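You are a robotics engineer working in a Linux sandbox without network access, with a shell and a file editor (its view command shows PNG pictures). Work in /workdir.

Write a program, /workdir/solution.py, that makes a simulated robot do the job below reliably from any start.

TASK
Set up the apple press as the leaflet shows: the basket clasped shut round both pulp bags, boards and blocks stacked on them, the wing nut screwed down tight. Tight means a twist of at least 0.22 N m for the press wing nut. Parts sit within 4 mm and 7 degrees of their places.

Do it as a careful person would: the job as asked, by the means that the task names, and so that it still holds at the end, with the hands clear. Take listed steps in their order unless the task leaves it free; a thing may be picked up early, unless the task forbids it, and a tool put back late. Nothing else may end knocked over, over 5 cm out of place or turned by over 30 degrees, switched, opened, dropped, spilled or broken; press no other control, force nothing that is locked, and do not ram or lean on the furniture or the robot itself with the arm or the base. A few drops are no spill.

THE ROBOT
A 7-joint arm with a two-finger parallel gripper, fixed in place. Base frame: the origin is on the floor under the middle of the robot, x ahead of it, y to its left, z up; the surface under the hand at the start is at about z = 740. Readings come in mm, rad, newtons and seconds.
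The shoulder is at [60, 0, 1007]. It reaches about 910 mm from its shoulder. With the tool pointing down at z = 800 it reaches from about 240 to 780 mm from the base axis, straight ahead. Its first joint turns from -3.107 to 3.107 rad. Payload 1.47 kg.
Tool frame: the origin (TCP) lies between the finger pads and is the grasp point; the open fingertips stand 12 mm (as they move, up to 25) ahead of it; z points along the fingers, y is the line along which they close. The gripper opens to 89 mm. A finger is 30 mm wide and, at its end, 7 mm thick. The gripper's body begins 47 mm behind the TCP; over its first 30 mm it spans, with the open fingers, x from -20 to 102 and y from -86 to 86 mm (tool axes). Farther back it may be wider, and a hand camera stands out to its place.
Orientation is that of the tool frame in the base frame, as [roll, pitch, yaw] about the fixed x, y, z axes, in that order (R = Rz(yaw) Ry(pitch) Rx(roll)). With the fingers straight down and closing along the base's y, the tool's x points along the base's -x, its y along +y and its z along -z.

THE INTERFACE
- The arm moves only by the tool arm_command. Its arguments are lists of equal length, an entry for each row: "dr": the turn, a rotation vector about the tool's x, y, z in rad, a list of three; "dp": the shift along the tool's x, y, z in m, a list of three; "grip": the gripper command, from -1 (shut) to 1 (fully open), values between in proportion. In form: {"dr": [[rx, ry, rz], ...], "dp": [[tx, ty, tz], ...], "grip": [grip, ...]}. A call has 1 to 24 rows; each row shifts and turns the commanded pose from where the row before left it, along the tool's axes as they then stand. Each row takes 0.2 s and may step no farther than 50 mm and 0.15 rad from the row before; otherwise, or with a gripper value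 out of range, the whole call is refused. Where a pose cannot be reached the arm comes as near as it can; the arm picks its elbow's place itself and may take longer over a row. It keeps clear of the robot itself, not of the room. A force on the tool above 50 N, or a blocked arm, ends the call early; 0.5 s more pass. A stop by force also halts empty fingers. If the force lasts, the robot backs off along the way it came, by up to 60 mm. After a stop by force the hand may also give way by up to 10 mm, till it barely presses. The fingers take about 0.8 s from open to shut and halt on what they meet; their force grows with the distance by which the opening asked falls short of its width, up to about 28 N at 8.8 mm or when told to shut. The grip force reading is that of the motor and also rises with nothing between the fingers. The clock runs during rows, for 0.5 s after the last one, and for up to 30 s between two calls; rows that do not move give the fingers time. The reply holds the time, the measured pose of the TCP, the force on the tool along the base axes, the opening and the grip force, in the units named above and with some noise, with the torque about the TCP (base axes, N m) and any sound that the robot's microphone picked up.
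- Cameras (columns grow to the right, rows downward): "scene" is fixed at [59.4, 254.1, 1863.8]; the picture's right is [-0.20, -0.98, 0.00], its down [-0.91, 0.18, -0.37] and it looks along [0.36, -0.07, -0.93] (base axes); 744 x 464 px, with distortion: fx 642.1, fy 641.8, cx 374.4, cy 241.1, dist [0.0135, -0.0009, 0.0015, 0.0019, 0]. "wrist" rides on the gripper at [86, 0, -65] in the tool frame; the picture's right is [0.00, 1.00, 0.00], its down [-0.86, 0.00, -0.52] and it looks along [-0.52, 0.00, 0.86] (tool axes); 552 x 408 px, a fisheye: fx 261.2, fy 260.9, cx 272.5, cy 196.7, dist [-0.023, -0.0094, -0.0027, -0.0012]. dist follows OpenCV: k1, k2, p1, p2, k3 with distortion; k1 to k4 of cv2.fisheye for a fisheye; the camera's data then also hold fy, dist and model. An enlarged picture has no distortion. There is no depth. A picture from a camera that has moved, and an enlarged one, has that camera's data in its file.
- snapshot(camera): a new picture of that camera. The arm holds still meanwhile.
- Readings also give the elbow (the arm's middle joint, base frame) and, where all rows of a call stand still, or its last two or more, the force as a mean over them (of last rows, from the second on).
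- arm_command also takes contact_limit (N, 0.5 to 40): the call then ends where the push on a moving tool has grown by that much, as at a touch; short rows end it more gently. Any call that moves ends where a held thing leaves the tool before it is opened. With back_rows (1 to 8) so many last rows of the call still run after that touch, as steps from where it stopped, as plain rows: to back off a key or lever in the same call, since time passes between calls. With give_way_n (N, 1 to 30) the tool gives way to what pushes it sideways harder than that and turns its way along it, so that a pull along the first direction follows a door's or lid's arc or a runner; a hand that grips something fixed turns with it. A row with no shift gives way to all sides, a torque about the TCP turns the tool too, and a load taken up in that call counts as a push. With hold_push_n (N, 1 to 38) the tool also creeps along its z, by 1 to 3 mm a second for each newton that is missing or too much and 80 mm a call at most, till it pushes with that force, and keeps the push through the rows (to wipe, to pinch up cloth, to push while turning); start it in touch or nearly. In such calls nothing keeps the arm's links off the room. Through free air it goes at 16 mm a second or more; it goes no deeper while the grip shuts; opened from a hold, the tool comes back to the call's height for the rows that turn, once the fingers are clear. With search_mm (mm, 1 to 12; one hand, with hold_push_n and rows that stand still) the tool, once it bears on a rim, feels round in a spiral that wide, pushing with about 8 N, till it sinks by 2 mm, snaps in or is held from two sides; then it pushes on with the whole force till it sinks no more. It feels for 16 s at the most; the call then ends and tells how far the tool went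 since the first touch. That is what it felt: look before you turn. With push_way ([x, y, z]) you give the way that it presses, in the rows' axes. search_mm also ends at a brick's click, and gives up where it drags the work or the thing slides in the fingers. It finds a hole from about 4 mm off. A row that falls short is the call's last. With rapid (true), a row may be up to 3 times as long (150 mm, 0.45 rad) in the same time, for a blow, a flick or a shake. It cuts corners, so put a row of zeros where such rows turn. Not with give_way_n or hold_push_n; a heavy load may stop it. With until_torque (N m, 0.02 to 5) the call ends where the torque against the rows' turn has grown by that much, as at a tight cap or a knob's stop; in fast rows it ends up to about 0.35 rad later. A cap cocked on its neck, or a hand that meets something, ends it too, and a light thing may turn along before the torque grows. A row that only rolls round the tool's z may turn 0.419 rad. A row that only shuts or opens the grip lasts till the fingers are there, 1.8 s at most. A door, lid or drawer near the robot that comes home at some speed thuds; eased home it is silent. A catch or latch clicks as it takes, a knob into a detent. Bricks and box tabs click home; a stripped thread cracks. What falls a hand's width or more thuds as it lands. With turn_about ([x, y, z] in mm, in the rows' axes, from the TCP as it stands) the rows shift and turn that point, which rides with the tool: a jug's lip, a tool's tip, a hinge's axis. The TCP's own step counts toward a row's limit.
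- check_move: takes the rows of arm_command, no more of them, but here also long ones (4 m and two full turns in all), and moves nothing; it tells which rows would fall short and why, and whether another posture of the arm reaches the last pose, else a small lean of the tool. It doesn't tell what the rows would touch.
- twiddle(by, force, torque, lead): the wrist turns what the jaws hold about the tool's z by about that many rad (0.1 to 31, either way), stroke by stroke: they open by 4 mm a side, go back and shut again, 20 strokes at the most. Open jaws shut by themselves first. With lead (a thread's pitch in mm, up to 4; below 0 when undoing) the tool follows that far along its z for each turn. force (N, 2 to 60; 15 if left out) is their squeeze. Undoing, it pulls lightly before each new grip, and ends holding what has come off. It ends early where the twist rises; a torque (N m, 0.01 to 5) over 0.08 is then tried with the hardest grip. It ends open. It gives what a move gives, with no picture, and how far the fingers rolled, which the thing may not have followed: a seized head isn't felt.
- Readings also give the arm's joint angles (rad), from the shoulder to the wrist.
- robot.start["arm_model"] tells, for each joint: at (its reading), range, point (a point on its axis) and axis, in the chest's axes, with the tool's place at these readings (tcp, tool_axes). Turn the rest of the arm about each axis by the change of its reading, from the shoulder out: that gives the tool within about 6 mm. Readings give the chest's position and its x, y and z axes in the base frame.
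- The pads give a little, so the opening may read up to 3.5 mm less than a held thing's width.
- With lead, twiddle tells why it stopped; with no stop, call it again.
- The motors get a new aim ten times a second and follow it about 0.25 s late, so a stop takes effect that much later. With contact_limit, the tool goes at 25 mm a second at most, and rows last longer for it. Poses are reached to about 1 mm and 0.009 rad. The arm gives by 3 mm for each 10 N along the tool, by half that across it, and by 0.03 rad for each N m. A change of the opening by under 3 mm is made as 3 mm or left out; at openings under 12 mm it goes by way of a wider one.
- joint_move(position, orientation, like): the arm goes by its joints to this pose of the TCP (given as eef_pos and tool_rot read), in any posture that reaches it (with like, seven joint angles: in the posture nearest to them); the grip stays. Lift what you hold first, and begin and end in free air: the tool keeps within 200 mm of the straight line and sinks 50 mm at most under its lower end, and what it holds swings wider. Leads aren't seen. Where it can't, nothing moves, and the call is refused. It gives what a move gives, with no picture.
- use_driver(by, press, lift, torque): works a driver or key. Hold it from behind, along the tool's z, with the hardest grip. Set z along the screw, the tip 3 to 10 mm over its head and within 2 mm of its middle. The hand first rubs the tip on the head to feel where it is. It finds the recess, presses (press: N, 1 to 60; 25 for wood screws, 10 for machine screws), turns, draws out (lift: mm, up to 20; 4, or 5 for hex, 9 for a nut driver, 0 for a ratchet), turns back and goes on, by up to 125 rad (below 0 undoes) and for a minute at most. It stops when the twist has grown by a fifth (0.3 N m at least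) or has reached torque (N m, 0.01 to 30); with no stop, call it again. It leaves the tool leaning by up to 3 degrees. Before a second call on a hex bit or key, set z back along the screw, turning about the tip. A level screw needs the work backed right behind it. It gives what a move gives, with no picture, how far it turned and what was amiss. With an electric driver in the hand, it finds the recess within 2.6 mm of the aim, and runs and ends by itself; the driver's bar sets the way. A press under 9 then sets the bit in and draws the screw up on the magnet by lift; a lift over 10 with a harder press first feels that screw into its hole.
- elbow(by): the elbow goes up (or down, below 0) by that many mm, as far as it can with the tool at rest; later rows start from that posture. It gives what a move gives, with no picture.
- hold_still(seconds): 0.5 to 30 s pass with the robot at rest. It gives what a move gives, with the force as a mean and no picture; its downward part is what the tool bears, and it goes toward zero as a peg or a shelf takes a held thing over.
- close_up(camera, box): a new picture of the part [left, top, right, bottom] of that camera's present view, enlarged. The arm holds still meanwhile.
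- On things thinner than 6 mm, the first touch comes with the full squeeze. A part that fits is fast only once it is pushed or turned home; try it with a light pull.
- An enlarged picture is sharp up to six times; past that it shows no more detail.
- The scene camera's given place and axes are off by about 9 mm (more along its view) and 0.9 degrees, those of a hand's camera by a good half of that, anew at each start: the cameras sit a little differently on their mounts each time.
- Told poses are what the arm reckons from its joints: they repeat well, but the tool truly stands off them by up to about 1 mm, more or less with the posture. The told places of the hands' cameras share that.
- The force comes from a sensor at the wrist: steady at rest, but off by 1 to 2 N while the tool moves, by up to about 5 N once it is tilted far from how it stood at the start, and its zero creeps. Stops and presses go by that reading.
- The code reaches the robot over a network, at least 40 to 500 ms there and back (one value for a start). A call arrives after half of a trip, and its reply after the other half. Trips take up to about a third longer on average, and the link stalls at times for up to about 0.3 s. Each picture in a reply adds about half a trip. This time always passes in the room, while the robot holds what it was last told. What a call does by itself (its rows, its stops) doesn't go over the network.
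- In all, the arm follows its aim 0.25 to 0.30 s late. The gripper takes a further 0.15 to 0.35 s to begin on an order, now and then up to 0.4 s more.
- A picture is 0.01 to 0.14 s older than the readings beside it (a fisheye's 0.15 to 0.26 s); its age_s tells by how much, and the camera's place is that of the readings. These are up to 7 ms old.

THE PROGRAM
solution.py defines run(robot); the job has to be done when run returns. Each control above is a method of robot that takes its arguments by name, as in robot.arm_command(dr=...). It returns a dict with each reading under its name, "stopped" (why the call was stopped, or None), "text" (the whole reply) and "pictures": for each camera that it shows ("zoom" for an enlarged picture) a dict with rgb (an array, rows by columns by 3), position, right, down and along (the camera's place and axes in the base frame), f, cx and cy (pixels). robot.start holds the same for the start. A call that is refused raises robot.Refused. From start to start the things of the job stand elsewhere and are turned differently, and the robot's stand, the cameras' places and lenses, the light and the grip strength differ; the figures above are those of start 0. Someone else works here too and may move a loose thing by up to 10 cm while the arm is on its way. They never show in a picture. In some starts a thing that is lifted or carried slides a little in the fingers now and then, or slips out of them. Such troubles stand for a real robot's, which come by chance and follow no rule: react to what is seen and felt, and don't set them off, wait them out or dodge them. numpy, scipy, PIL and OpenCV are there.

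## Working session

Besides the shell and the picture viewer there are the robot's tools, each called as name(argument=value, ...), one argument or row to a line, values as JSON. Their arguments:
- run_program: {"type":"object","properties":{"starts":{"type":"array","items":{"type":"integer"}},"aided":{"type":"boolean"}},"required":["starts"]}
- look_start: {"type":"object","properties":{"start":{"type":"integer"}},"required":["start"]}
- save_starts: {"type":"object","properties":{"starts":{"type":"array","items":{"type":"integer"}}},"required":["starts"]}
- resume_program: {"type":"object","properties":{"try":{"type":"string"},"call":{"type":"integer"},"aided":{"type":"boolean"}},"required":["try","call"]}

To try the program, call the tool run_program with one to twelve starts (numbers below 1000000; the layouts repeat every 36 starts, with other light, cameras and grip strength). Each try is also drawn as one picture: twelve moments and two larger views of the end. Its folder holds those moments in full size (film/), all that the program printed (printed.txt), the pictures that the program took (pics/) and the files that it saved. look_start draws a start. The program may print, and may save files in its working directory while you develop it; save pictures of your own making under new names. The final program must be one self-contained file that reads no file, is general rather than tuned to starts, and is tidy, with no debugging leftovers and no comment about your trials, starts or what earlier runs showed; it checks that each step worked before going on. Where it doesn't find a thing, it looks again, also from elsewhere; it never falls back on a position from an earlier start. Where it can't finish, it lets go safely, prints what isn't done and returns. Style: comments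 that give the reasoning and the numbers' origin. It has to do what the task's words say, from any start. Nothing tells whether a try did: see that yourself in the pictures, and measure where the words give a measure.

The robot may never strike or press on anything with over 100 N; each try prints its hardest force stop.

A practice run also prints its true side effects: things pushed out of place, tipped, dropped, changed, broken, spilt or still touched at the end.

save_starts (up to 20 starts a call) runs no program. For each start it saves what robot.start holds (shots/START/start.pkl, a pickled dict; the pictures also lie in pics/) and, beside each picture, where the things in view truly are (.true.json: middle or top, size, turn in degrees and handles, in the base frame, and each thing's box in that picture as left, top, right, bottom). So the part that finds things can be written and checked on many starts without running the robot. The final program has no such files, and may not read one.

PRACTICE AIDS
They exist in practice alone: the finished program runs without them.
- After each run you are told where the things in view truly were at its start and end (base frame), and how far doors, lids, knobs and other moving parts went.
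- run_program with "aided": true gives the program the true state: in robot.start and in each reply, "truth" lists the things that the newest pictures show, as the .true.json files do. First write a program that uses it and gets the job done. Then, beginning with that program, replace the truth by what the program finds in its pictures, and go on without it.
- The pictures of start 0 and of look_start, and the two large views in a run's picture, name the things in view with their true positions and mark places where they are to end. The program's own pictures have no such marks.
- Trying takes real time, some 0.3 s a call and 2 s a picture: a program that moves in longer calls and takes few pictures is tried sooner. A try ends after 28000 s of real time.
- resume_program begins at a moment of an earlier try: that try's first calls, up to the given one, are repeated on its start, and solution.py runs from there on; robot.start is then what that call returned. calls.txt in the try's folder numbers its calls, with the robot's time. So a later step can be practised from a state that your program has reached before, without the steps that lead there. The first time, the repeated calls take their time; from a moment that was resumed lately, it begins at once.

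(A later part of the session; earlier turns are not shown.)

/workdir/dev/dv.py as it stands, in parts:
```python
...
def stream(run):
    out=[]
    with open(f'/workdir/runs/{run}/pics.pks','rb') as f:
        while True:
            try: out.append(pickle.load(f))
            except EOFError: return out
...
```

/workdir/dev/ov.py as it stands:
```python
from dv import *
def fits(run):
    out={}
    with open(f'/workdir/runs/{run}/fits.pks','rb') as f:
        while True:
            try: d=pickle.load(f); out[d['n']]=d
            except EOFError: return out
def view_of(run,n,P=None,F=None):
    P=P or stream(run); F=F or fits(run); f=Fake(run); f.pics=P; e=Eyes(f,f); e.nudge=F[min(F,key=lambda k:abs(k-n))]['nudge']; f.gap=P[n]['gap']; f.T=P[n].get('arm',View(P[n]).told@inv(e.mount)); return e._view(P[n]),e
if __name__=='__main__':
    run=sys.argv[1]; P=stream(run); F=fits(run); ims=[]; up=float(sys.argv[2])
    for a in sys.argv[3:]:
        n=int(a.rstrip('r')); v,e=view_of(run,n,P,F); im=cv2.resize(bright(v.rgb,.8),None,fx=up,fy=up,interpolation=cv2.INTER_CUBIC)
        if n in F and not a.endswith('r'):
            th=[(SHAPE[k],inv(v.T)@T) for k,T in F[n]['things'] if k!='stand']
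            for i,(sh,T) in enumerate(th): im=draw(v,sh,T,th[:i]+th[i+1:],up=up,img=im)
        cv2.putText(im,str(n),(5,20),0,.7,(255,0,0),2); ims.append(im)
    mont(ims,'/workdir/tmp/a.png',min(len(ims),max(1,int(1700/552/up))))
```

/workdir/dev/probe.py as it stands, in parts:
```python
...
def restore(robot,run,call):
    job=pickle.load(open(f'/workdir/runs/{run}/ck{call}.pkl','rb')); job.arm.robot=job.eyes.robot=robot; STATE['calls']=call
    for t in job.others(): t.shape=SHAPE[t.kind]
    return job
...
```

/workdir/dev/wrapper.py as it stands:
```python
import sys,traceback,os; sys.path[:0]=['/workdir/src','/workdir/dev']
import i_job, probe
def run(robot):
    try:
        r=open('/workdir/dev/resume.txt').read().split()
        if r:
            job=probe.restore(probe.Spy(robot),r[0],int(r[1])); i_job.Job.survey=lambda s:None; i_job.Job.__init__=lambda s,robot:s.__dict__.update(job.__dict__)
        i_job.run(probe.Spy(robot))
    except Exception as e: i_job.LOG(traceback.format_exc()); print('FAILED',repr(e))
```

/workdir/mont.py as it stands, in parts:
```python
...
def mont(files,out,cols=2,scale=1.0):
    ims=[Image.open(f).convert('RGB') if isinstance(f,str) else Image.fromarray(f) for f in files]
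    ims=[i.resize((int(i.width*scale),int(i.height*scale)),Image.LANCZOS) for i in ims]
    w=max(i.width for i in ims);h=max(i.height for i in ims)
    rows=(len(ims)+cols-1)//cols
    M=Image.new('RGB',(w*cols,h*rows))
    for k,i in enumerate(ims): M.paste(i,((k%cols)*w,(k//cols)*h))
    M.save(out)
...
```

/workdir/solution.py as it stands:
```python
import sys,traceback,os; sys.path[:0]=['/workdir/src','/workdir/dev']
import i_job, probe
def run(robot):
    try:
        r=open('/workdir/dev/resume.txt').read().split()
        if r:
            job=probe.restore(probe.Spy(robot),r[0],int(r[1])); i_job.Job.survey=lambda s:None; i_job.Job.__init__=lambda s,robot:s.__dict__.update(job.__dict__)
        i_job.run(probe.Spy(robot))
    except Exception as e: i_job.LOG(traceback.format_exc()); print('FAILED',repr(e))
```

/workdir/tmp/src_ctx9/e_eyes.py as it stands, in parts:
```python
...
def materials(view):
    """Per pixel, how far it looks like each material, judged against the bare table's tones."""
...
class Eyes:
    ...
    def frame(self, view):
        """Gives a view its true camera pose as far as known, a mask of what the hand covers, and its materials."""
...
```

resume_program(
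  try="037_start21",
  call=471,
  aided=true,
)

```text
start 21: the program ran to its end; ended at 1970 s after 284 calls; force stops 0; side effects: none; picture: runs/040_start21/film.png
truly, at the start (base frame, mm): press pan middle [460.0, 390.0, 847.0], turned -45.0 degrees; basket half middle [373.0, 198.0, 787.0], turned -86.0 degrees; steel clasp middle [769.0, 163.0, 769.0], turned -51.0 degrees; apple pulp bag middle [230.0, 701.0, 784.0], turned -29.0 degrees; half-moon board middle [239.0, 344.0, 747.0], turned -125.0 degrees; basket half middle [355.0, 598.0, 787.0], turned 146.0 degrees; steel clasp middle [801.0, 124.0, 769.0], turned -51.0 degrees; apple pulp bag middle [87.0, 509.0, 784.0], turned -3.0 degrees; half-moon board middle [-10.0, 671.0, 747.0], turned -143.0 degrees; press block middle [274.0, 462.0, 750.0], turned -12.0 degrees; press block middle [613.0, 264.0, 750.0], turned 45.0 degrees; press block middle [578.0, 313.0, 750.0], turned -118.0 degrees; press block middle [671.0, 229.0, 750.0], turned -177.0 degrees; thrust plate middle [537.0, 115.0, 748.0], turned 145.0 degrees; press wing nut middle [625.0, -1.0, 752.0], turned 5.0 degrees; leaflet middle [480.0, 711.0, 873.0], turned -45.0 degrees
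truly, at the end (base frame, mm): press pan middle [462.0, 327.0, 847.0], turned -42.0 degrees; basket half middle [491.0, 357.0, 829.0], turned -43.0 degrees; steel clasp middle [521.0, 285.0, 863.0], turned 135.0 degrees; apple pulp bag middle [448.0, 313.0, 826.0], turned 138.0 degrees; half-moon board middle [447.0, 310.0, 877.0], turned 138.0 degrees; basket half middle [446.0, 310.0, 829.0], turned 138.0 degrees; steel clasp middle [416.0, 382.0, 863.0], turned 136.0 degrees; apple pulp bag middle [488.0, 358.0, 826.0], turned -41.0 degrees; half-moon board middle [490.0, 356.0, 877.0], turned -44.0 degrees; press block middle [484.0, 349.0, 914.0], turned 136.0 degrees; press block middle [485.0, 321.0, 894.0], turned 47.0 degrees; press block middle [455.0, 319.0, 914.0], turned 136.0 degrees; press block middle [454.0, 349.0, 894.0], turned -133.0 degrees; thrust plate middle [469.0, 333.0, 932.0], turned 100.0 degrees; press wing nut middle [469.0, 334.0, 952.0], turned 119.0 degrees
FINAL half(1,2,0,-1d) clasp(0,-1,0,-3d) bag(1,-1,0,0d) board(0,1,0,0d) half(1,1,0,0d) clasp(-1,-1,0,-2d) bag(-1,1,0,1d) board(1,1,0,-2d) block(2,1,0,-2d) block(0,2,0,-1d) block(0,-1,0,-2d) block(0,-2,0,-1d) plate(1,0,0,0d) nut(1,1,0,0d)
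```

```bash
cd /workdir && : > dev/resume.txt && python dev/ev.py 040_start21; grep -A22 "fetch drag" runs/040_start21/log.txt | cut -c1-130 | head -30; cat dev/build.py; cat dev/fin.py
```

```text
040_start21 
|block hh (0,0,-1,0d s0.7) |block hh (0,0,0,1d s0.8) |block hh (1,0,-1,0d s0.7) 
FETCH drag |block hh (1,-1,-1,0d s0.7) 
|plate hh RIM27 h RIM28 h (0,0,-1,0d s0.7) |nut SLIP nut LOST nut |nut H(-1,3,-1d s0.69) h sssssssssss 0.07 0.1 0.15 0.16 0.17 0.18 0.17 0.19 0.15 0.2 0.23 0.21 0.2 0.21 0.2 0.22 0.23 0.31 0.26 0.25 0.36 0.29 0.38 0.36 (0,0,0,4d s0.7)
== fetch drag block [ 30.3 -17.5   0. ] 35 cost 0.4 [122.2  24. ] [32.9  1.5 47.1]
    1455.7 [ 419.8  377.  1025.4] F [ 0.2 -0.2 -0.1] T [-1.  1. -1.] gap 0.0 q3,7 [-0.5  1.7]  
    1462.7 [ 572.6  306.5 1001.1] F [-0.4  0.  -0.5] T [ 1. -3. -3.] gap 0.0 q3,7 [-0.5 -1.7]  
    1464.7 [ 586.8  299.7 1000.9] F [-0.4 -0.2 -0.5] T [ 4. -2. -3.] gap 0.0 q3,7 [-0.4 -1.9]  
  press [468.  334.  739.3] [-1.2  0.9 -0.2 -0. ] 0.40 n341
sight block [577.6 313.1 748.9] [-1.7  0.4  0. ] 0.94 0.66
    #24 err block [-0.4  0.1 -1.1] y-1.1 lean 0.0/0 pan [ 1.2 -0.6  0.1] y-0.4 lean 0.0/0
    1469.0 [592.  341.9 816.1] F [-0.4  0.1 -0.7] T [ 2. -4. -4.] gap 0.0 q3,7 [-0.4 -2.1]  
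sight block [579.  311.9 748.9] [ 1.4 -1.3  0. ] 0.93 0.50
    #25 err block [ 1.  -1.1 -1.1] y-0.5 lean 0.0/0 pan [ 1.2 -0.6  0.1] y-0.4 lean 0.0/0
    1471.0 [593.2 341.1 816.1] F [-0.4 -0.1 -0.5] T [ 2. -3. -3.] gap 0.0 q3,7 [-0.4 -2.1]  
    1475.0 [593.2 341.4 788.4] F [-0.2 -0.3  0.2] T [ 4. -1. -3.] gap 0.0 q3,7 [-0.3 -2.1] stopped in row 16: the force on the too
    1476.7 [593.5 341.6 788.3] F [-1.2 -0.7  3.1] T [ 3.  2. -3.] gap 0.0 q3,7 [-0.3 -2.1]  
    1478.6 [593.4 341.5 788.3] F [-1.1 -0.8  5.5] T [ 0.  3. -2.] gap 0.0 q3,7 [-0.3 -2.1]  
    1480.4 [593.5 341.6 788.3] F [-2.6 -1.6  8.7] T [-1.  7. -4.] gap 0.0 q3,7 [-0.3 -2.1]  
    1483.4 [603.9 336.7 788.3] F [-2.8  0.4  7.9] T [ 0.  5. -4.] gap 0.0 q3,7 [-0.3 -2.1]  
    1486.3 [613.9 330.5 788.3] F [-2.3  1.5  8.1] T [ 1.  4. -3.] gap 0.0 q3,7 [-0.3 -2.1]  
    1489.1 [625.  323.8 788.2] F [-1.5 -0.   7.7] T [-2.  0. -5.] gap 0.0 q3,7 [-0.3 -2.1]  
    1490.2 [625.  323.8 788.2] F [-1.7  0.   7.7] T [-1.  1. -5.] gap 0.0 q3,7 [-0.3 -2.1]  
    1492.0 [624.1 322.3 812.7] F [-0.4 -0.3 -0.7] T [ 5. -2. -4.] gap 0.0 q3,7 [-0.3 -2.1]  
    1494.4 [623.9 322.2 811.9] F [-0.3 -0.2 -0.7] T [ 4.  0. -3.] gap 88.4 q3,7 [-0.3 -2.1]  
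    1500.4 [ 649.1  270.  1031.5] F [0.  0.3 0. ] T [-5.  2. -2.] gap 88.4 q3,7 [-0.9  0.2]  
    1503.2 [ 658.2  252.4 1031.5] F [ 0. -0.  0.] T [-1.  3. -1.] gap 88.4 q3,7 [-0.9  0.9]  
"""python dev/build.py OUT : concatenates src/ into one file without the practice-only lines"""
import glob,re,sys,ast
HEAD='''"""Sets up an apple press as its leaflet shows.

The hand camera is calibrated on the fingers and on the press pan, and a sweep of the table finds the
parts by colour and by matching edge models. Then, in the leaflet's order, each part is looked at,
gripped, measured in the hand together with its seat, lowered by touch and inspected: basket halves,
clasps, pulp bags, boards, two layers of blocks, thrust plate and wing nut, which is tightened by its
measured twist. A part that slips out or has been moved is searched for and taken again.

Lengths are in mm and angles in rad, unless said otherwise.
"""
'''
out=[]
for f in sorted(glob.glob('/workdir/src/?_*.py')):
    lines=[]
    for l in open(f).read().split('\n'):
        if l.endswith('# build: plain'): l=re.sub(r' as \w+:.*',':',l)
        elif l.endswith('# build: drop'):
            m=re.match(r'(.*\S); (TRUE|HOOK)\(.*',l)
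            if m and not m.group(1).lstrip().startswith('LOG'): l=m.group(1)
            else: continue
        elif re.match(r'\s*(TRUE|HOOK|LOG)\(',l): raise SystemExit('unmarked: '+l)
        lines.append(l)
    out.append('\n'.join(lines).strip('\n'))
text=HEAD+'\n'+'\n\n\n'.join(out)+'\n'
assert not re.search(r'\b(LOG|TRUE|HOOK|KEEP|STATE|build:)',text),re.findall(r'.*\b(?:LOG|TRUE|HOOK|KEEP|STATE|build:).*',text)
ast.parse(text); open(sys.argv[1],'w').write(text); print(text.count('\n'),'lines, longest',max(map(len,text.split('\n'))))
# final errors from the text that run_program prints (pasted on stdin)
import sys,re,numpy as np
def final(things):
    pan=[t for t in things if t[0]=='press pan'][0]; a=np.radians(pan[2]); R=np.array([[np.cos(a),-np.sin(a)],[np.sin(a),np.cos(a)]]); o=np.array(pan[1][:2])+R@(0,9); out=[]
    N={'basket half':[(0,31,89,0)],'steel clasp':[(72,0,123,0)],'apple pulp bag':[(0,30,86,0)],'half-moon board':[(0,30.5,137,0)],'press block':[(21,0,154,90),(0,21,174,0)],'thrust plate':[(0,0,192,None)],'press wing nut':[(0,0,212,None)]}
    for n,c,y in things:
        if n in N:
            p=np.r_[R.T@(np.array(c[:2])-o),c[2]-740]; d,w=min(((s*p[:2]-q[:2],p[2]-q[2]),q[3]) if 0 else (np.r_[s*p[:2]-q[:2],p[2]-q[2]].tolist(),q[3]) for q in N[n] for s in(1,-1)) if 0 else min(((np.r_[s*p[:2]-q[:2],p[2]-q[2]],q[3]) for q in N[n] for s in(1,-1)),key=lambda e:np.linalg.norm(e[0]))
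            t=0 if w is None else (y-pan[2]-w+90)%180-90; out.append(f"{n.split()[-1]}({d[0]:.0f},{d[1]:.0f},{d[2]:.0f},{t:.0f}d)"+('!!' if np.linalg.norm(d)>4 or abs(t)>7 else ''))
    return ' '.join(out).replace('-0','0')
```

```bash
cd /workdir && python dev/build.py solution.py && awk 'length>120{print FILENAME":"FNR": "length}' solution.py | wc -l && (python -m pyflakes solution.py 2>&1 | head) ; grep -n "Refused" solution.py
```

```text
2199 lines, longest 138
25
python3.13: No module named pyflakes
690:        except self.robot.Refused:
```

run_program(
  starts=[56],
)

```text
start 56: the program ran to its end; ended at 1293 s after 548 calls; force stops 0; side effects: none; picture: runs/041_start56/film.png
truly, at the start (base frame, mm): press pan middle [392.0, 445.0, 847.0], turned -45.0 degrees; basket half middle [182.0, 566.0, 787.0], turned 124.0 degrees; steel clasp middle [685.0, 214.0, 769.0], turned -25.0 degrees; apple pulp bag middle [159.0, 771.0, 784.0], turned -64.0 degrees; half-moon board middle [69.0, 513.0, 747.0], turned -127.0 degrees; basket half middle [300.0, 629.0, 787.0], turned -55.0 degrees; steel clasp middle [731.0, 193.0, 769.0], turned -25.0 degrees; apple pulp bag middle [34.0, 678.0, 784.0], turned -35.0 degrees; half-moon board middle [-107.0, 699.0, 747.0], turned 132.0 degrees; press block middle [500.0, 328.0, 750.0], turned -164.0 degrees; press block middle [274.0, 291.0, 750.0], turned 9.0 degrees; press block middle [470.0, 90.0, 750.0], turned -107.0 degrees; press block middle [561.0, 144.0, 750.0], turned -41.0 degrees; thrust plate middle [221.0, 369.0, 748.0], turned -50.0 degrees; press wing nut middle [389.0, 166.0, 752.0], turned 60.0 degrees
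truly, at the end (base frame, mm): press pan middle [392.0, 445.0, 847.0], turned -45.0 degrees; basket half middle [375.0, 429.0, 829.0], turned 135.0 degrees; steel clasp middle [448.0, 402.0, 863.0], turned -47.0 degrees; apple pulp bag middle [419.0, 473.0, 826.0], turned -43.0 degrees; half-moon board middle [420.0, 473.0, 877.0], turned -44.0 degrees; basket half middle [420.0, 475.0, 829.0], turned -44.0 degrees; steel clasp middle [346.0, 502.0, 863.0], turned -46.0 degrees; apple pulp bag middle [375.0, 431.0, 826.0], turned 135.0 degrees; half-moon board middle [376.0, 429.0, 877.0], turned 136.0 degrees; press block middle [412.0, 436.0, 894.0], turned -135.0 degrees; press block middle [383.0, 466.0, 894.0], turned 45.0 degrees; press block middle [383.0, 436.0, 914.0], turned -46.0 degrees; press block middle [414.0, 465.0, 914.0], turned -45.0 degrees; thrust plate middle [398.0, 451.0, 932.0], turned -100.0 degrees; press wing nut middle [398.0, 452.0, 952.0], turned 127.0 degrees
```

```bash
cd /workdir && cp solution.py tmp/fallback1.py && cp dev/wrapper.py solution.py && cat dev/resume.txt
```

```text
(no output)
```

run_program(
  starts=[37,39,40,41,44,45,51,54,59],
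  aided=true,
)

```text
start 37: the program ran to its end; ended at 1568 s after 646 calls; force stops 1, the hardest at 50 N; side effects: none; picture: runs/042_start37/film.png
truly, at the start (base frame, mm): press pan middle [390.0, 531.0, 847.0], turned -45.0 degrees; basket half middle [189.0, 625.0, 787.0], turned -29.0 degrees; steel clasp middle [615.0, 281.0, 769.0], turned -27.0 degrees; apple pulp bag middle [173.0, 824.0, 784.0], turned 51.0 degrees; half-moon board middle [257.0, 367.0, 747.0], turned -38.0 degrees; basket half middle [248.0, 716.0, 787.0], turned -40.0 degrees; steel clasp middle [660.0, 258.0, 769.0], turned -27.0 degrees; apple pulp bag middle [31.0, 661.0, 784.0], turned 58.0 degrees; half-moon board middle [85.0, 540.0, 747.0], turned 154.0 degrees; press block middle [591.0, 168.0, 750.0], turned -126.0 degrees; press block middle [546.0, 327.0, 750.0], turned -117.0 degrees; press block middle [339.0, 391.0, 750.0], turned -45.0 degrees; press block middle [731.0, 154.0, 750.0], turned 122.0 degrees; thrust plate middle [538.0, 441.0, 748.0], turned 121.0 degrees; press wing nut middle [412.0, 245.0, 752.0], turned 99.0 degrees
truly, at the end (base frame, mm): press pan middle [390.0, 531.0, 847.0], turned -45.0 degrees; basket half middle [374.0, 515.0, 829.0], turned 135.0 degrees; steel clasp middle [447.0, 488.0, 863.0], turned -42.0 degrees; apple pulp bag middle [377.0, 516.0, 826.0], turned 133.0 degrees; half-moon board middle [418.0, 562.0, 877.0], turned -43.0 degrees; basket half middle [419.0, 561.0, 829.0], turned -44.0 degrees; steel clasp middle [345.0, 588.0, 863.0], turned 136.0 degrees; apple pulp bag middle [415.0, 561.0, 826.0], turned -44.0 degrees; half-moon board middle [374.0, 516.0, 877.0], turned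 135.0 degrees; press block middle [591.0, 168.0, 750.0], turned -126.0 degrees; press block middle [546.0, 327.0, 750.0], turned -117.0 degrees; press block middle [339.0, 391.0, 750.0], turned -45.0 degrees; press block middle [731.0, 154.0, 750.0], turned 122.0 degrees; thrust plate middle [538.0, 441.0, 748.0], turned 121.0 degrees; press wing nut middle [412.0, 245.0, 752.0], turned 99.0 degrees
Stopped, since a board was not found.
FINAL half(0,1,0,0d) clasp(-1,1,0,3d) bag(-1,-1,0,-2d) board(-2,2,0,2d) half(-1,2,0,1d) clasp(0,1,0,1d) bag(-4,0,0,1d) board(1,0,0,0d) block(378,-124,-144,9d)!! block(234,-43,-144,18d)!! block(42,-144,-144,-90d)!! block(487,-34,-144,77d)!! plate(168,32,-184,0d)!! nut(218,-196,-200,0d)!!
Not done: 1 x board not in place
Not done: 2 x block not in place
Not done: 2 x block not in place
Not done: 1 x plate not in place
Not done: 1 x nut not in place

start 39: the program ran to its end; ended at 1340 s after 503 calls; force stops 0; side effects: none; picture: runs/042_start39/film.png
truly, at the start (base frame, mm): press pan middle [542.0, 55.0, 847.0], turned -91.0 degrees; basket half middle [371.0, 253.0, 787.0], turned -95.0 degrees; steel clasp middle [531.0, -367.0, 769.0], turned -95.0 degrees; apple pulp bag middle [604.0, 464.0, 784.0], turned -132.0 degrees; half-moon board middle [324.0, 40.0, 747.0], turned -78.0 degrees; basket half middle [514.0, 284.0, 787.0], turned -70.0 degrees; steel clasp middle [526.0, -417.0, 769.0], turned -95.0 degrees; apple pulp bag middle [489.0, 476.0, 784.0], turned -96.0 degrees; half-moon board middle [348.0, 460.0, 747.0], turned 54.0 degrees; press block middle [591.0, -165.0, 750.0], turned -67.0 degrees; press block middle [399.0, -35.0, 750.0], turned -85.0 degrees; press block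 middle [335.0, -140.0, 750.0], turned -67.0 degrees; press block middle [377.0, -426.0, 750.0], turned 68.0 degrees; thrust plate middle [484.0, -158.0, 748.0], turned 161.0 degrees; press wing nut middle [365.0, -277.0, 752.0], turned -13.0 degrees
truly, at the end (base frame, mm): press pan middle [542.0, 55.0, 847.0], turned -91.0 degrees; basket half middle [583.0, 53.0, 829.0], turned -91.0 degrees; steel clasp middle [551.0, 125.0, 863.0], turned 90.0 degrees; apple pulp bag middle [523.0, 53.0, 826.0], turned 90.0 degrees; half-moon board middle [581.0, 51.0, 879.0], turned -97.0 degrees; basket half middle [519.0, 54.0, 829.0], turned 89.0 degrees; steel clasp middle [549.0, -18.0, 863.0], turned 90.0 degrees; apple pulp bag middle [582.0, 52.0, 826.0], turned -88.0 degrees; half-moon board middle [520.0, 55.0, 877.0], turned 88.0 degrees; press block middle [591.0, -165.0, 750.0], turned -67.0 degrees; press block middle [399.0, -35.0, 750.0], turned -85.0 degrees; press block middle [335.0, -140.0, 750.0], turned -67.0 degrees; press block middle [377.0, -426.0, 750.0], turned 68.0 degrees; thrust plate middle [484.0, -158.0, 748.0], turned 161.0 degrees; press wing nut middle [365.0, -277.0, 752.0], turned -13.0 degrees; clasp holder middle [528.0, -391.0, 752.0], turned -96.0 degrees
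Stopped, since a board was not found.
FINAL half(1,1,0,0d) clasp(-2,1,0,1d) bag(-2,-2,0,1d) board(3,0,2,-6d) half(-1,1,0,0d) clasp(1,-1,0,1d) bag(2,1,0,3d) board(0,0,0,-1d) block(198,44,-144,-66d)!! block(71,-150,-144,-84d)!! block(178,-213,-144,-66d)!! block(463,-166,-144,69d)!! plate(214,-63,-184,0d)!! nut(335,-180,-200,0d)!!
Not done: 1 x board not in place
Not done: 2 x block not in place
Not done: 2 x block not in place
Not done: 1 x plate not in place
Not done: 1 x nut not in place

start 40: the program ran to its end; ended at 1394 s after 542 calls; force stops 0; side effects: none; picture: runs/042_start40/film.png
truly, at the start (base frame, mm): press pan middle [537.0, 7.0, 847.0], turned -94.0 degrees; basket half middle [448.0, 201.0, 787.0], turned -85.0 degrees; steel clasp middle [538.0, -308.0, 769.0], turned -85.0 degrees; apple pulp bag middle [507.0, 426.0, 784.0], turned 81.0 degrees; half-moon board middle [287.0, 148.0, 747.0], turned 91.0 degrees; basket half middle [555.0, 258.0, 787.0], turned -73.0 degrees; steel clasp middle [543.0, -358.0, 769.0], turned -85.0 degrees; apple pulp bag middle [396.0, 439.0, 784.0], turned -123.0 degrees; half-moon board middle [367.0, 300.0, 747.0], turned -85.0 degrees; press block middle [508.0, -184.0, 750.0], turned 132.0 degrees; press block middle [351.0, -104.0, 750.0], turned -9.0 degrees; press block middle [401.0, -199.0, 750.0], turned 23.0 degrees; press block middle [619.0, -161.0, 750.0], turned -82.0 degrees; thrust plate middle [337.0, -3.0, 748.0], turned 84.0 degrees; press wing nut middle [443.0, -390.0, 752.0], turned 128.0 degrees
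truly, at the end (base frame, mm): press pan middle [537.0, 7.0, 847.0], turned -94.0 degrees; basket half middle [514.0, 8.0, 829.0], turned 86.0 degrees; steel clasp middle [551.0, 77.0, 863.0], turned 88.0 degrees; half-moon board middle [515.0, 8.0, 877.0], turned 85.0 degrees; basket half middle [579.0, 4.0, 829.0], turned -94.0 degrees; steel clasp middle [541.0, -65.0, 863.0], turned 87.0 degrees; apple pulp bag middle [577.0, 7.0, 826.0], turned -93.0 degrees; half-moon board middle [577.0, 3.0, 877.0], turned -94.0 degrees; press block middle [545.0, -14.0, 894.0], turned 176.0 degrees; press block middle [525.0, 8.0, 914.0], turned 86.0 degrees; press block middle [566.0, 5.0, 914.0], turned -94.0 degrees; press block middle [548.0, 29.0, 894.0], turned 176.0 degrees; thrust plate middle [546.0, 8.0, 932.0], turned 165.0 degrees; press wing nut middle [546.0, 7.0, 952.0], turned -85.0 degrees
FINAL half(-1,1,0,0d) clasp(-1,0,0,2d) bag(2,-1,0,0d) board(-1,1,0,-1d) half(0,2,0,0d) clasp(0,0,0,1d) bag(-3,1,0,1d) board(1,1,0,0d) block(-1,0,0,0d) block(0,0,0,0d) block(0,-1,0,0d) block(2,0,0,0d) plate(-2,0,0,0d) nut(-1,0,0,0d)

start 41: the program ran to its end; ended at 1408 s after 597 calls; force stops 0; side effects: none; picture: runs/042_start41/film.png
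truly, at the start (base frame, mm): press pan middle [410.0, 428.0, 847.0], turned -135.0 degrees; basket half middle [180.0, 512.0, 787.0], turned -39.0 degrees; steel clasp middle [682.0, 255.0, 769.0], turned -62.0 degrees; apple pulp bag middle [83.0, 823.0, 784.0], turned 25.0 degrees; half-moon board middle [161.0, 399.0, 747.0], turned -29.0 degrees; basket half middle [271.0, 652.0, 787.0], turned 117.0 degrees; steel clasp middle [706.0, 211.0, 769.0], turned -62.0 degrees; apple pulp bag middle [106.0, 672.0, 784.0], turned -126.0 degrees; half-moon board middle [-18.0, 581.0, 747.0], turned 75.0 degrees; press block middle [413.0, 238.0, 750.0], turned -136.0 degrees; press block middle [498.0, 158.0, 750.0], turned -22.0 degrees; press block middle [622.0, 107.0, 750.0], turned 124.0 degrees; press block middle [836.0, 125.0, 750.0], turned -179.0 degrees; thrust plate middle [530.0, 294.0, 748.0], turned -102.0 degrees; press wing nut middle [273.0, 264.0, 752.0], turned 156.0 degrees
truly, at the end (base frame, mm): press pan middle [410.0, 428.0, 847.0], turned -135.0 degrees; basket half middle [393.0, 445.0, 829.0], turned 45.0 degrees; steel clasp middle [366.0, 371.0, 863.0], turned 45.0 degrees; apple pulp bag middle [394.0, 444.0, 826.0], turned 43.0 degrees; half-moon board middle [394.0, 443.0, 877.0], turned 45.0 degrees; basket half middle [440.0, 400.0, 829.0], turned -135.0 degrees; steel clasp middle [467.0, 474.0, 863.0], turned 45.0 degrees; apple pulp bag middle [438.0, 399.0, 826.0], turned -136.0 degrees; half-moon board middle [440.0, 401.0, 877.0], turned -135.0 degrees; press block middle [432.0, 437.0, 894.0], turned -45.0 degrees; press block middle [402.0, 406.0, 894.0], turned -46.0 degrees; press block middle [404.0, 437.0, 914.0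], turned -137.0 degrees; press block middle [432.0, 407.0, 914.0], turned -137.0 degrees; thrust plate middle [417.0, 422.0, 932.0], turned -61.0 degrees; press wing nut middle [416.0, 422.0, 952.0], turned -80.0 degrees
FINAL half(0,2,0,0d) clasp(-1,0,0,0d) bag(0,2,0,-2d) board(-1,0,0,0d) half(-1,1,0,0d) clasp(1,1,0,0d) bag(1,1,0,-1d) board(-2,1,0,0d) block(1,0,0,0d) block(0,1,0,-1d) block(2,-1,0,-2d) block(-1,0,0,-2d) plate(-1,0,0,0d) nut(0,-1,0,0d)

start 44: the program ran to its end; ended at 554 s after 186 calls; force stops 0; side effects: none; picture: runs/042_start44/film.png
truly, at the start (base frame, mm): press pan middle [551.0, 100.0, 847.0], turned -90.0 degrees; basket half middle [318.0, 104.0, 787.0], turned 160.0 degrees; steel clasp middle [570.0, -312.0, 769.0], turned -83.0 degrees; apple pulp bag middle [425.0, 658.0, 784.0], turned 10.0 degrees; half-moon board middle [413.0, 256.0, 747.0], turned -155.0 degrees; basket half middle [629.0, 345.0, 787.0], turned -95.0 degrees; steel clasp middle [576.0, -361.0, 769.0], turned -83.0 degrees; apple pulp bag middle [562.0, 589.0, 784.0], turned -21.0 degrees; half-moon board middle [402.0, 488.0, 747.0], turned 166.0 degrees; press block middle [508.0, -43.0, 750.0], turned -26.0 degrees; press block middle [495.0, -285.0, 750.0], turned 58.0 degrees; press block middle [609.0, -108.0, 750.0], turned -32.0 degrees; press block middle [470.0, -138.0, 750.0], turned 68.0 degrees; thrust plate middle [381.0, -74.0, 748.0], turned -69.0 degrees; press wing nut middle [416.0, -359.0, 752.0], turned 92.0 degrees; clasp holder middle [573.0, -335.0, 752.0], turned -83.0 degrees
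truly, at the end (base frame, mm): press pan middle [551.0, 100.0, 847.0], turned -90.0 degrees; basket half middle [592.0, 100.0, 829.0], turned -90.0 degrees; steel clasp middle [551.0, -245.0, 742.0], turned -116.0 degrees; apple pulp bag middle [425.0, 658.0, 784.0], turned 10.0 degrees; half-moon board middle [413.0, 256.0, 747.0], turned -155.0 degrees; basket half middle [528.0, 100.0, 829.0], turned 90.0 degrees; steel clasp middle [560.0, 28.0, 863.0], turned -90.0 degrees; apple pulp bag middle [562.0, 589.0, 784.0], turned -21.0 degrees; half-moon board middle [402.0, 488.0, 747.0], turned 166.0 degrees; press block middle [508.0, -43.0, 750.0], turned -26.0 degrees; press block middle [493.0, -287.0, 750.0], turned 58.0 degrees; press block middle [609.0, -108.0, 750.0], turned -32.0 degrees; press block middle [470.0, -138.0, 750.0], turned 68.0 degrees; thrust plate middle [381.0, -74.0, 748.0], turned -69.0 degrees; press wing nut middle [416.0, -359.0, 752.0], turned 92.0 degrees
Stopped, since no way to take a clasp was found.
FINAL half(0,1,0,0d) clasp(273,-9,-121,-26d)!! bag(558,105,-42,-80d)!! board(156,116,-130,-65d)!! half(0,1,0,0d) clasp(0,0,0,0d) bag(-489,-28,-42,69d)!! board(388,127,-130,76d)!! block(122,-52,-144,-26d)!! block(366,-67,-144,58d)!! block(187,49,-144,-32d)!! block(217,-90,-144,68d)!! plate(174,-179,-184,0d)!! nut(459,-144,-200,0d)!!
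Not done: 1 x clasp not in place
Not done: 2 x bag not in place
Not done: 2 x board not in place
Not done: 2 x block not in place
Not done: 2 x block not in place
Not done: 1 x plate not in place
Not done: 1 x nut not in place

start 45: the program ran to its end; ended at 1686 s after 628 calls; force stops 0; side effects: none; picture: runs/042_start45/film.png
truly, at the start (base frame, mm): press pan middle [550.0, 126.0, 847.0], turned 91.0 degrees; basket half middle [466.0, 321.0, 787.0], turned -88.0 degrees; steel clasp middle [491.0, -262.0, 769.0], turned -111.0 degrees; apple pulp bag middle [601.0, 475.0, 784.0], turned -131.0 degrees; half-moon board middle [301.0, 271.0, 747.0], turned 50.0 degrees; basket half middle [591.0, 326.0, 787.0], turned -86.0 degrees; steel clasp middle [473.0, -309.0, 769.0], turned -111.0 degrees; apple pulp bag middle [462.0, 473.0, 784.0], turned 82.0 degrees; half-moon board middle [359.0, 436.0, 747.0], turned 142.0 degrees; press block middle [395.0, 237.0, 750.0], turned -75.0 degrees; press block middle [569.0, -123.0, 750.0], turned -38.0 degrees; press block middle [421.0, -190.0, 750.0], turned -162.0 degrees; press block middle [444.0, -61.0, 750.0], turned -96.0 degrees; thrust plate middle [340.0, -282.0, 748.0], turned 110.0 degrees; press wing nut middle [336.0, 31.0, 752.0], turned -126.0 degrees; clasp holder middle [482.0, -285.0, 752.0], turned -111.0 degrees
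truly, at the end (base frame, mm): press pan middle [550.0, 126.0, 847.0], turned 91.0 degrees; basket half middle [509.0, 125.0, 829.0], turned 92.0 degrees; steel clasp middle [543.0, 54.0, 863.0], turned 93.0 degrees; apple pulp bag middle [571.0, 131.0, 826.0], turned -88.0 degrees; half-moon board middle [574.0, 129.0, 877.0], turned -86.0 degrees; basket half middle [574.0, 128.0, 829.0], turned -88.0 degrees; steel clasp middle [540.0, 198.0, 863.0], turned -87.0 degrees; apple pulp bag middle [513.0, 127.0, 826.0], turned 93.0 degrees; half-moon board middle [509.0, 125.0, 877.0], turned 91.0 degrees; press block middle [543.0, 105.0, 894.0], turned -179.0 degrees; press block middle [563.0, 126.0, 914.0], turned -89.0 degrees; press block middle [520.0, 126.0, 914.0], turned 91.0 degrees; press block middle [541.0, 147.0, 894.0], turned 1.0 degrees; thrust plate middle [540.0, 126.0, 932.0], turned 19.0 degrees; press wing nut middle [541.0, 126.0, 952.0], turned -72.0 degrees
FINAL half(0,1,0,1d) clasp(0,1,0,2d) bag(-5,0,0,1d)!! board(-3,3,0,3d) half(-2,2,0,1d) clasp(0,0,0,2d) bag(2,-2,0,2d) board(0,2,0,0d) block(0,2,0,0d) block(0,1,0,0d) block(1,0,0,0d) block(0,0,0,0d) plate(0,1,0,0d) nut(0,0,0,0d)

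start 51: the program ran to its end; ended at 1483 s after 548 calls; force stops 0; side effects: none; picture: runs/042_start51/film.png
truly, at the start (base frame, mm): press pan middle [382.0, 452.0, 847.0], turned -48.0 degrees; basket half middle [-3.0, 640.0, 787.0], turned 153.0 degrees; steel clasp middle [641.0, 280.0, 769.0], turned -56.0 degrees; apple pulp bag middle [147.0, 765.0, 784.0], turned 86.0 degrees; half-moon board middle [156.0, 558.0, 747.0], turned 113.0 degrees; basket half middle [259.0, 654.0, 787.0], turned -34.0 degrees; steel clasp middle [669.0, 239.0, 769.0], turned -56.0 degrees; apple pulp bag middle [78.0, 452.0, 784.0], turned -178.0 degrees; half-moon board middle [191.0, 363.0, 747.0], turned -152.0 degrees; press block middle [334.0, 224.0, 750.0], turned 34.0 degrees; press block middle [783.0, 87.0, 750.0], turned 94.0 degrees; press block middle [537.0, 238.0, 750.0], turned -4.0 degrees; press block middle [534.0, 357.0, 750.0], turned -146.0 degrees; thrust plate middle [640.0, 77.0, 748.0], turned -179.0 degrees; press wing nut middle [401.0, 122.0, 752.0], turned 113.0 degrees
truly, at the end (base frame, mm): press pan middle [382.0, 452.0, 847.0], turned -48.0 degrees; basket half middle [365.0, 437.0, 829.0], turned 132.0 degrees; steel clasp middle [438.0, 407.0, 863.0], turned -46.0 degrees; apple pulp bag middle [368.0, 436.0, 826.0], turned 133.0 degrees; half-moon board middle [411.0, 481.0, 877.0], turned -47.0 degrees; basket half middle [413.0, 481.0, 829.0], turned -48.0 degrees; steel clasp middle [341.0, 512.0, 863.0], turned -47.0 degrees; half-moon board middle [366.0, 437.0, 877.0], turned 133.0 degrees; press block middle [375.0, 475.0, 894.0], turned 41.0 degrees; press block middle [373.0, 445.0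, 914.0], turned -49.0 degrees; press block middle [405.0, 472.0, 914.0], turned -49.0 degrees; press block middle [403.0, 443.0, 894.0], turned -138.0 degrees; thrust plate middle [390.0, 458.0, 932.0], turned 130.0 degrees; press wing nut middle [389.0, 458.0, 952.0], turned 128.0 degrees
FINAL half(0,1,0,0d) clasp(-1,3,0,2d) bag(-3,0,0,1d) board(-2,1,0,1d) half(-1,2,0,0d) clasp(0,-1,0,1d) bag(-2,2,0,1d) board(0,0,0,1d) block(1,-1,0,-1d) block(1,-1,0,-1d) block(1,0,0,-1d) block(0,1,0,0d) plate(1,1,0,0d) nut(0,0,0,0d)

start 54: the program ran to its end; ended at 274 s after 82 calls; force stops 0; side effects: none; picture: runs/042_start54/film.png
truly, at the start (base frame, mm): press pan middle [533.0, 140.0, 847.0], turned 167.0 degrees; basket half middle [465.0, 414.0, 787.0], turned -78.0 degrees; steel clasp middle [617.0, -164.0, 769.0], turned -112.0 degrees; apple pulp bag middle [613.0, 571.0, 784.0], turned -85.0 degrees; half-moon board middle [331.0, 307.0, 747.0], turned 61.0 degrees; basket half middle [595.0, 383.0, 787.0], turned -84.0 degrees; steel clasp middle [598.0, -211.0, 769.0], turned -112.0 degrees; apple pulp bag middle [512.0, 568.0, 784.0], turned -43.0 degrees; half-moon board middle [386.0, 587.0, 747.0], turned -65.0 degrees; press block middle [317.0, 26.0, 750.0], turned 104.0 degrees; press block middle [360.0, -91.0, 750.0], turned -131.0 degrees; press block middle [579.0, -60.0, 750.0], turned -147.0 degrees; press block middle [548.0, -348.0, 750.0], turned 81.0 degrees; thrust plate middle [472.0, -47.0, 748.0], turned 20.0 degrees; press wing nut middle [439.0, -184.0, 752.0], turned -13.0 degrees; clasp holder middle [608.0, -186.0, 752.0], turned -112.0 degrees
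truly, at the end (base frame, mm): press pan middle [533.0, 140.0, 847.0], turned 167.0 degrees; basket half middle [539.0, 162.0, 829.0], turned -13.0 degrees; steel clasp middle [617.0, -164.0, 769.0], turned -112.0 degrees; apple pulp bag middle [613.0, 571.0, 784.0], turned -85.0 degrees; half-moon board middle [331.0, 307.0, 747.0], turned 61.0 degrees; basket half middle [595.0, 383.0, 787.0], turned -84.0 degrees; steel clasp middle [598.0, -211.0, 769.0], turned -112.0 degrees; apple pulp bag middle [512.0, 568.0, 784.0], turned -43.0 degrees; half-moon board middle [386.0, 587.0, 747.0], turned -65.0 degrees; press block middle [317.0, 26.0, 750.0], turned 104.0 degrees; press block middle [360.0, -91.0, 750.0], turned -131.0 degrees; press block middle [579.0, -60.0, 750.0], turned -147.0 degrees; press block middle [548.0, -348.0, 750.0], turned 81.0 degrees; thrust plate middle [472.0, -47.0, 748.0], turned 20.0 degrees; press wing nut middle [439.0, -184.0, 752.0], turned -13.0 degrees; clasp holder middle [608.0, -186.0, 752.0], turned -112.0 degrees
Stopped, since a basket was not found.
FINAL half(1,1,0,0d) clasp(78,-268,-94,81d)!! bag(-19,417,-42,-72d)!! board(-234,96,-130,74d)!! half(6,229,-42,-71d)!! clasp(70,-318,-94,81d)!! bag(-117,391,-42,-30d)!! board(-244,381,-130,-52d)!! block(164,151,-144,27d)!! block(96,255,-144,-28d)!! block(69,-176,-144,-44d)!! block(-124,442,-164,-86d)!! plate(17,187,-184,0d)!! nut(19,328,-200,0d)!!
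Not done: 1 x basket not in place
Not done: 2 x clasp not in place
Not done: 2 x bag not in place
Not done: 2 x board not in place
Not done: 2 x block not in place
Not done: 2 x block not in place
Not done: 1 x plate not in place
Not done: 1 x nut not in place

start 59: the program ran to its end; ended at 1380 s after 561 calls; force stops 0; side effects: none; picture: runs/042_start59/film.png
truly, at the start (base frame, mm): press pan middle [540.0, -16.0, 847.0], turned -94.0 degrees; basket half middle [435.0, 215.0, 787.0], turned -87.0 degrees; steel clasp middle [577.0, -353.0, 769.0], turned -102.0 degrees; apple pulp bag middle [468.0, 511.0, 784.0], turned 164.0 degrees; half-moon board middle [306.0, 224.0, 747.0], turned 122.0 degrees; basket half middle [572.0, 374.0, 787.0], turned 137.0 degrees; steel clasp middle [567.0, -402.0, 769.0], turned -102.0 degrees; apple pulp bag middle [558.0, 191.0, 784.0], turned -82.0 degrees; half-moon board middle [368.0, 461.0, 747.0], turned -84.0 degrees; press block middle [643.0, -314.0, 750.0], turned 90.0 degrees; press block middle [331.0, -251.0, 750.0], turned 35.0 degrees; press block middle [583.0, -166.0, 750.0], turned 12.0 degrees; press block middle [560.0, -528.0, 750.0], turned -145.0 degrees; thrust plate middle [354.0, -16.0, 748.0], turned 26.0 degrees; press wing nut middle [396.0, -394.0, 752.0], turned 73.0 degrees
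truly, at the end (base frame, mm): press pan middle [540.0, -16.0, 847.0], turned -94.0 degrees; basket half middle [581.0, -19.0, 829.0], turned -94.0 degrees; steel clasp middle [544.0, -87.0, 863.0], turned -95.0 degrees; apple pulp bag middle [578.0, -21.0, 826.0], turned -95.0 degrees; half-moon board middle [580.0, -18.0, 877.0], turned -94.0 degrees; basket half middle [517.0, -14.0, 829.0], turned 86.0 degrees; steel clasp middle [554.0, 55.0, 863.0], turned -93.0 degrees; half-moon board middle [518.0, -14.0, 877.0], turned 86.0 degrees; press block middle [547.0, -38.0, 894.0], turned 176.0 degrees; press block middle [528.0, -14.0, 914.0], turned -99.0 degrees; press block middle [550.0, 3.0, 894.0], turned -5.0 degrees; press block middle [569.0, -17.0, 914.0], turned -96.0 degrees; thrust plate middle [549.0, -16.0, 932.0], turned 107.0 degrees; press wing nut middle [550.0, -17.0, 952.0], turned -118.0 degrees
FINAL half(0,1,0,0d) clasp(-1,0,0,-1d) bag(2,-1,0,-1d) board(-1,1,0,0d) half(0,1,0,0d) clasp(0,0,0,1d) bag(-1,-2,0,0d) board(0,1,0,0d) block(0,0,0,0d) block(1,0,0,-5d) block(-1,0,0,-1d) block(-1,-1,0,-2d) plate(-1,0,0,0d) nut(0,1,0,0d)
```

```bash
cd /workdir; python dev/ev.py 042_start37 042_start39 042_start44 042_start45 042_start54 042_start59 | cut -c1-900
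```

```text
042_start37 PAN PAN PAN |basket hh RIM4 h RIM6 h RIM8 h RIM6 hh RIM7 h (-1,0,-1,-1d s0.6) |basket H(-4,5,-7d s0.68) H(-4,6,-7d s0.69) h (-1,0,0,0d s0.6) |clasp hh (0,2,0,0d s0.6) |clasp hh (-1,2,-1,-1d s0.5) 
|bag hh hh RIM62 h RIM71 h LOST bag |bag H(-1,1,4d s0.64) H(-1,2,4d s0.65) hh LOST bag |bag h H(-0,1,3d s0.75) hh RIM59 h RIM57 h RIM56 h RIM61 hh RIM57 hh hh RIM58 hh RIM55 hh RIM59 hh RIM57 LOST bag |bag SLIP bag LOST bag |bag hh (2,0,-1,-3d s0.6) |bag LOST bag |bag H(3,-2,0d s0.48) H(3,-2,0d s0.48) h (0,1,0,1d s0.6) (-1,0,-1,0d s0.6) (-2,0,0,0d s0.6) (-1,0,0,3d s0.6) (-1,-1,0,5d s0.5) nudge-clasp (0,0,3,1d s0.5) |board hh (0,0,2,0d s0.6) SLIP board LOST board |board hh RIM12 LOST board |board hh RIM12 LOST board |board hh RIM10 LOST board |board hh (1,1,-1,0d s0.5) |board sight c0.34 s0.27 LOST board
042_start39 PAN PAN PAN |basket hh (1,1,-1,0d s0.6) |basket hh (0,0,-1,0d s0.6) |clasp hh (-1,-1,-2,0d s0.5) |clasp H(-1,-3,1d s0.61) h (0,1,0,1d s0.6) 
|bag hh (2,3,1,-1d s0.6) nudge-bag (2,-1,-1,-1d s0.6) |bag hh (-1,-2,0,-1d s0.6) (0,0,0,0d s0.6) (-2,0,0,0d s0.6) (0,-1,0,0d s0.5) (0,1,0,0d s0.6) |board hh (0,1,3,0d s0.8) LOST board |board hh RIM14 LOST board |board h H(1,1,3d s0.83) RIM12 LOST board |board h LOST board |board H(0,1,1d s0.35) H(14,-6,4d s0.51) H(-1,-0,7d s0.43) RIM17 LOST board |board LOST board |board hh h RIM16 LOST board |board hh h (1,-1,0,-1d s0.7) |board sight c0.36 s0.43 LOST board
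042_start44 PAN PAN PAN |basket H(0,1,3d s0.6) H(0,1,3d s0.61) h LOST basket |basket sight c0.44 s0.27 LOST basket |basket H(0,2,-3d s0.62) H(0,2,-4d s0.6) h (-1,-1,-1,0d s0.6) |basket hh (0,1,-1,0d s0.6) |clasp SLIP clasp LOST clasp |clasp hh (0,0,0,0d s0.5)
042_start45 PAN PAN PAN |basket hh (-1,0,0,0d s0.6) |basket h H(-2,2,3d s0.65) h (1,1,0,0d s0.6) |clasp H(1,3,-3d s0.67) h (1,0,2,0d s0.5) |clasp hh (0,1,2,1d s0.5) 
|bag hh (-2,-3,0,0d s0.6) nudge-bag (-1,2,2,1d s0.6) |bag hh (1,-3,1,1d s0.6) nudge-bag (2,2,0,1d s0.6) (-1,1,1,0d s0.5) (1,0,0,0d s0.5) (0,1,0,-1d s0.6) (0,0,-1,0d s0.6) |board hh h h (-1,0,2,-2d s0.5) hh h RIM6 h RIM7 h RIM4 H(-1,1,-3d s0.59) h H(-0,0,-3d s0.61) h RIM4 H(-0,1,-3d s0.61) h RIM6 hh (1,3,2,5d s0.7) hh (0,1,0,2d s0.7) |board hh (0,-1,0,-1d s0.7) (1,0,0,2d s0.6) (1,0,1,3d s0.5) 
|block SLIP block LOST block |block hh (1,0,0,0d s0.8) |block hh (-1,0,1,0d s0.8) |block hh (1,1,-1,0d s0.7) |block SLIP block LOST block |block hh (-1,-1,0,0d s0.7) 
|plate hh (-1,1,-1,0d s0.7) |nut hh sssssssssss 0.04 0.13 0.13 0.16 0.11 0.14 0.15 0.15 0.17 0.18 0.21 0.18 0.2 0.26 0.23 0.27 0.25 0.36 0.29 0.42 0.35 (0,0,0,2d s0.7)
042_start54 PAN PAN PAN |basket hh (1,-1,-1,0d s0.6)
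042_start59 PAN PAN PAN |basket hh (0,-1,-1,0d s0.6) |basket hh (0,0,0,0d s0.6) |clasp hh (0,0,-1,-1d s0.6) |clasp hh (0,2,2,1d s0.5) 
|bag hh (1,-2,1,1d s0.6) nudge-bag (1,3,0,1d s0.6) nudge-bag (3,0,-2,-1d s0.6) |bag hh (-2,-2,1,-1d s0.5) (-2,-1,0,0d s0.5) (1,0,0,0d s0.6) (0,1,0,-1d s0.6) (-1,-1,-1,2d s0.4) |board hh RIM4 h (1,2,1,0d s0.7) |board hh (0,0,0,0d s0.8) (1,2,0,-1d s0.6) (-1,0,0,2d s0.6) 
|block hh (-1,-1,0,0d s0.8) |block hh (-1,-1,0,0d s0.8) |block hh (1,-1,0,0d s0.6) 
FETCH block |block hh (-1,0,0,0d s0.6) 
|plate hh (0,0,-1,0d s0.7) |nut sight c-0.0 s0.07 LOST nut |nut hh sssssssssss 0.09 0.11 0.09 0.12 0.1 0.11 0.14 0.12 0.12 0.14 0.14 0.13 0.13 0.11 0.11 0.22 0.13 0.25 0.27 0.05 0.09 0.13 0.01 0.26 0.34 0.32 0.0 0.24 0.19 0.37 0.38 (1,0,-1,1d s0.7)
```

```bash
cd /workdir && grep -v "^    [0-9]" runs/042_start54/log.txt | cut -c1-150 | tail -60
```

```text
fingers [-1.7 -0.2 -0.4] [ 0.6 -1.2 -1.1] 0.60
  found pan [532.8 132.3 866.4] 2 lean 0 [85.5 41.5] 1.15
pan [-1.5 -0.2 -0.2] [ 0.7 -1.5 -0.8] f -0.17 [530.9 131.4 740. ] 1.7 0.62
pan [-1.5 -0.1 -0.2] [ 0.7 -1.5 -0.8] f -0.12 [530.9 131.4 739.8] 1.7 0.62
pan [-1.6 -0.2 -0.3] [ 0.7 -1.4 -1. ] f -0.10 [530.9 131.4 739.8] -12.8 0.68
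  stand [ 872.2 -109.1  739.8] 90 0.41 622
  stand [688.1 376.2 739.8] -93 0.39 591
  found board [332.2 309.7 746.3] 62 lean 0 [98.1 71.4] 1.48
  found board [387.4 590.1 746.3] -65 lean 0 [94.8 66.3] 1.41
  found block [319.3  26.7 749.3] 104 lean 0 [89.5 69.9] 1.38
  found block [ 550.8 -348.2  749.3] 81 lean 0 [86.4 63.4] 1.31
  found plate [474.6 -46.8 747.8] 1 lean 0 [81.8 61.4] 1.25
  found block [362.4 -90.3 749.3] 49 lean 0 [72.9 60.7] 1.15
  found nut [ 442.1 -183.4  751.8] 167 lean 0 [74.2 57.8] 1.15
  found block [582.  -58.9 749.3] 33 lean 0 [65.7 58.8] 1.07
  found bag [513.  570.8 785.1] -41 lean 0 [61.6 63.4] 1.06
  found basket [465.5 415.9 786.8] -78 lean 0 [63.6 37.8] 0.9
  found holder [ 610.9 -185.5  751.8] 68 lean 0 [46.8 53.1] 0.84
  passed bag [612.4 578.2 785.1] -74 lean 0 [53.8 37.3] 0.8
  passed basket [596.  385.4 786.8] -85 lean 0 [47.1 35.8] 0.72
checkpoint 40
== basket cost 0.3 drop 0 [-78.3  22. ] [-12.8  22. ] [-4.1 58.  97.1]
  press [532.2 129.2 739.9] [ 1.3 -2.2  0.1  0. ] 0.48 n207
sight basket [464.8 413.  786.8] [-0.7 -2.9  0. ] 0.76 0.52
    #17 err basket [-0.3 -1.  -0.2] y-0.1 lean 0.0/0
sight basket [464.3 413.7 786.8] [-0.4  0.7  0. ] 0.56 0.69
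    #18 err basket [-0.7 -0.3 -0.2] y-0.0 lean 0.0/0
  resting [-0.3  0.6  1.3] [-0.2  0.1  1. ] 0.67
    #19 err basket [-0.3  0.3 -0.1] y0.0 lean 0.2/1
  press [531.1 130.4 741.4] [ 0.2 -1.   1.5  0.1] 0.61 n748
  held [-0.1  0.3 -0.2  0.  -0.  -0.2] 0.74 n183
  press [531.  131.3 740.4] [ 0.2 -0.1  0.6 -0. ] 0.53 n479
    #21 err basket [ 0.3 -0.1 -0.3] y0.4 lean 0.3/1 pan [0.  0.1 0.4] y0.2 lean 0.0/0
  held [-0.   0.   0.   0.1  0.  -0.1] 0.75 n186
  press [530.8 131.1 739.9] [-0.2 -0.1  0.1 -0. ] 0.55 n508
    #22 err basket [-0.4 -0.1 -0.5] y-0.5 lean 0.3/1 pan [-0.2 -0.1 -0.1] y0.2 lean 0.0/0
  lowered [ 0.7 -0.4  2. ] drop 0.0 True
  press [531.6 131.3 740.9] [0.8 0.1 1.  0. ] 0.64 n1759
  seated [ 0.7 -1.1 -0.7 -0.1 -0.5 -0.2] 0.63 n1023
    #24 err basket [ 0.4 -0.3  0.2] y0.0 lean 0.5/0 pan [0.6 0.  0.9] y0.3 lean 0.0/0
checkpoint 63
  found bag [611.4 579.  785.1] -71 lean 0 [65.7 38.1] 0.92
  passed basket [596.2 385.8 786.8] -84 lean 0 [52.6 37. ] 0.78
```

```bash
cd /workdir/dev && export OMP_NUM_THREADS=1 && cat > t35.py <<'E'
"""t35.py RUN n.. : pictures with their material maps"""
from dv import *
import ov
run=sys.argv[1]; P=stream(run); F=ov.fits(run); ims=[[],[]]
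import probe,glob,re
ck=min(int(re.findall(r'ck(\d+)',f)[0]) for f in glob.glob(f'/workdir/runs/{run}/ck*.pkl')); import i_job; job=probe.restore(None,run,ck)
for n in map(int,sys.argv[2:]):
    v,e=ov.view_of(run,n,P,F); job.eyes.frame(v); print(n,v.bare,job.eyes.bare)
    ims[0].append(v.rgb); ims[1].append((v.materials[...,[WOOD,IRON,BLACK]]*255).astype(np.uint8))
mont(ims[0]+ims[1],'/workdir/tmp/a.png',len(ims[0]))
E
python t35.py 042_start54 26 27 28
```

```text
26 [ 5.   0.1 -0.4] [ 5.2  0.1 -0.3]
27 [ 5.1  0.1 -0.4] [ 5.2  0.1 -0.3]
28 [ 5.   0.2 -0.3] [ 5.2  0.1 -0.3]
```

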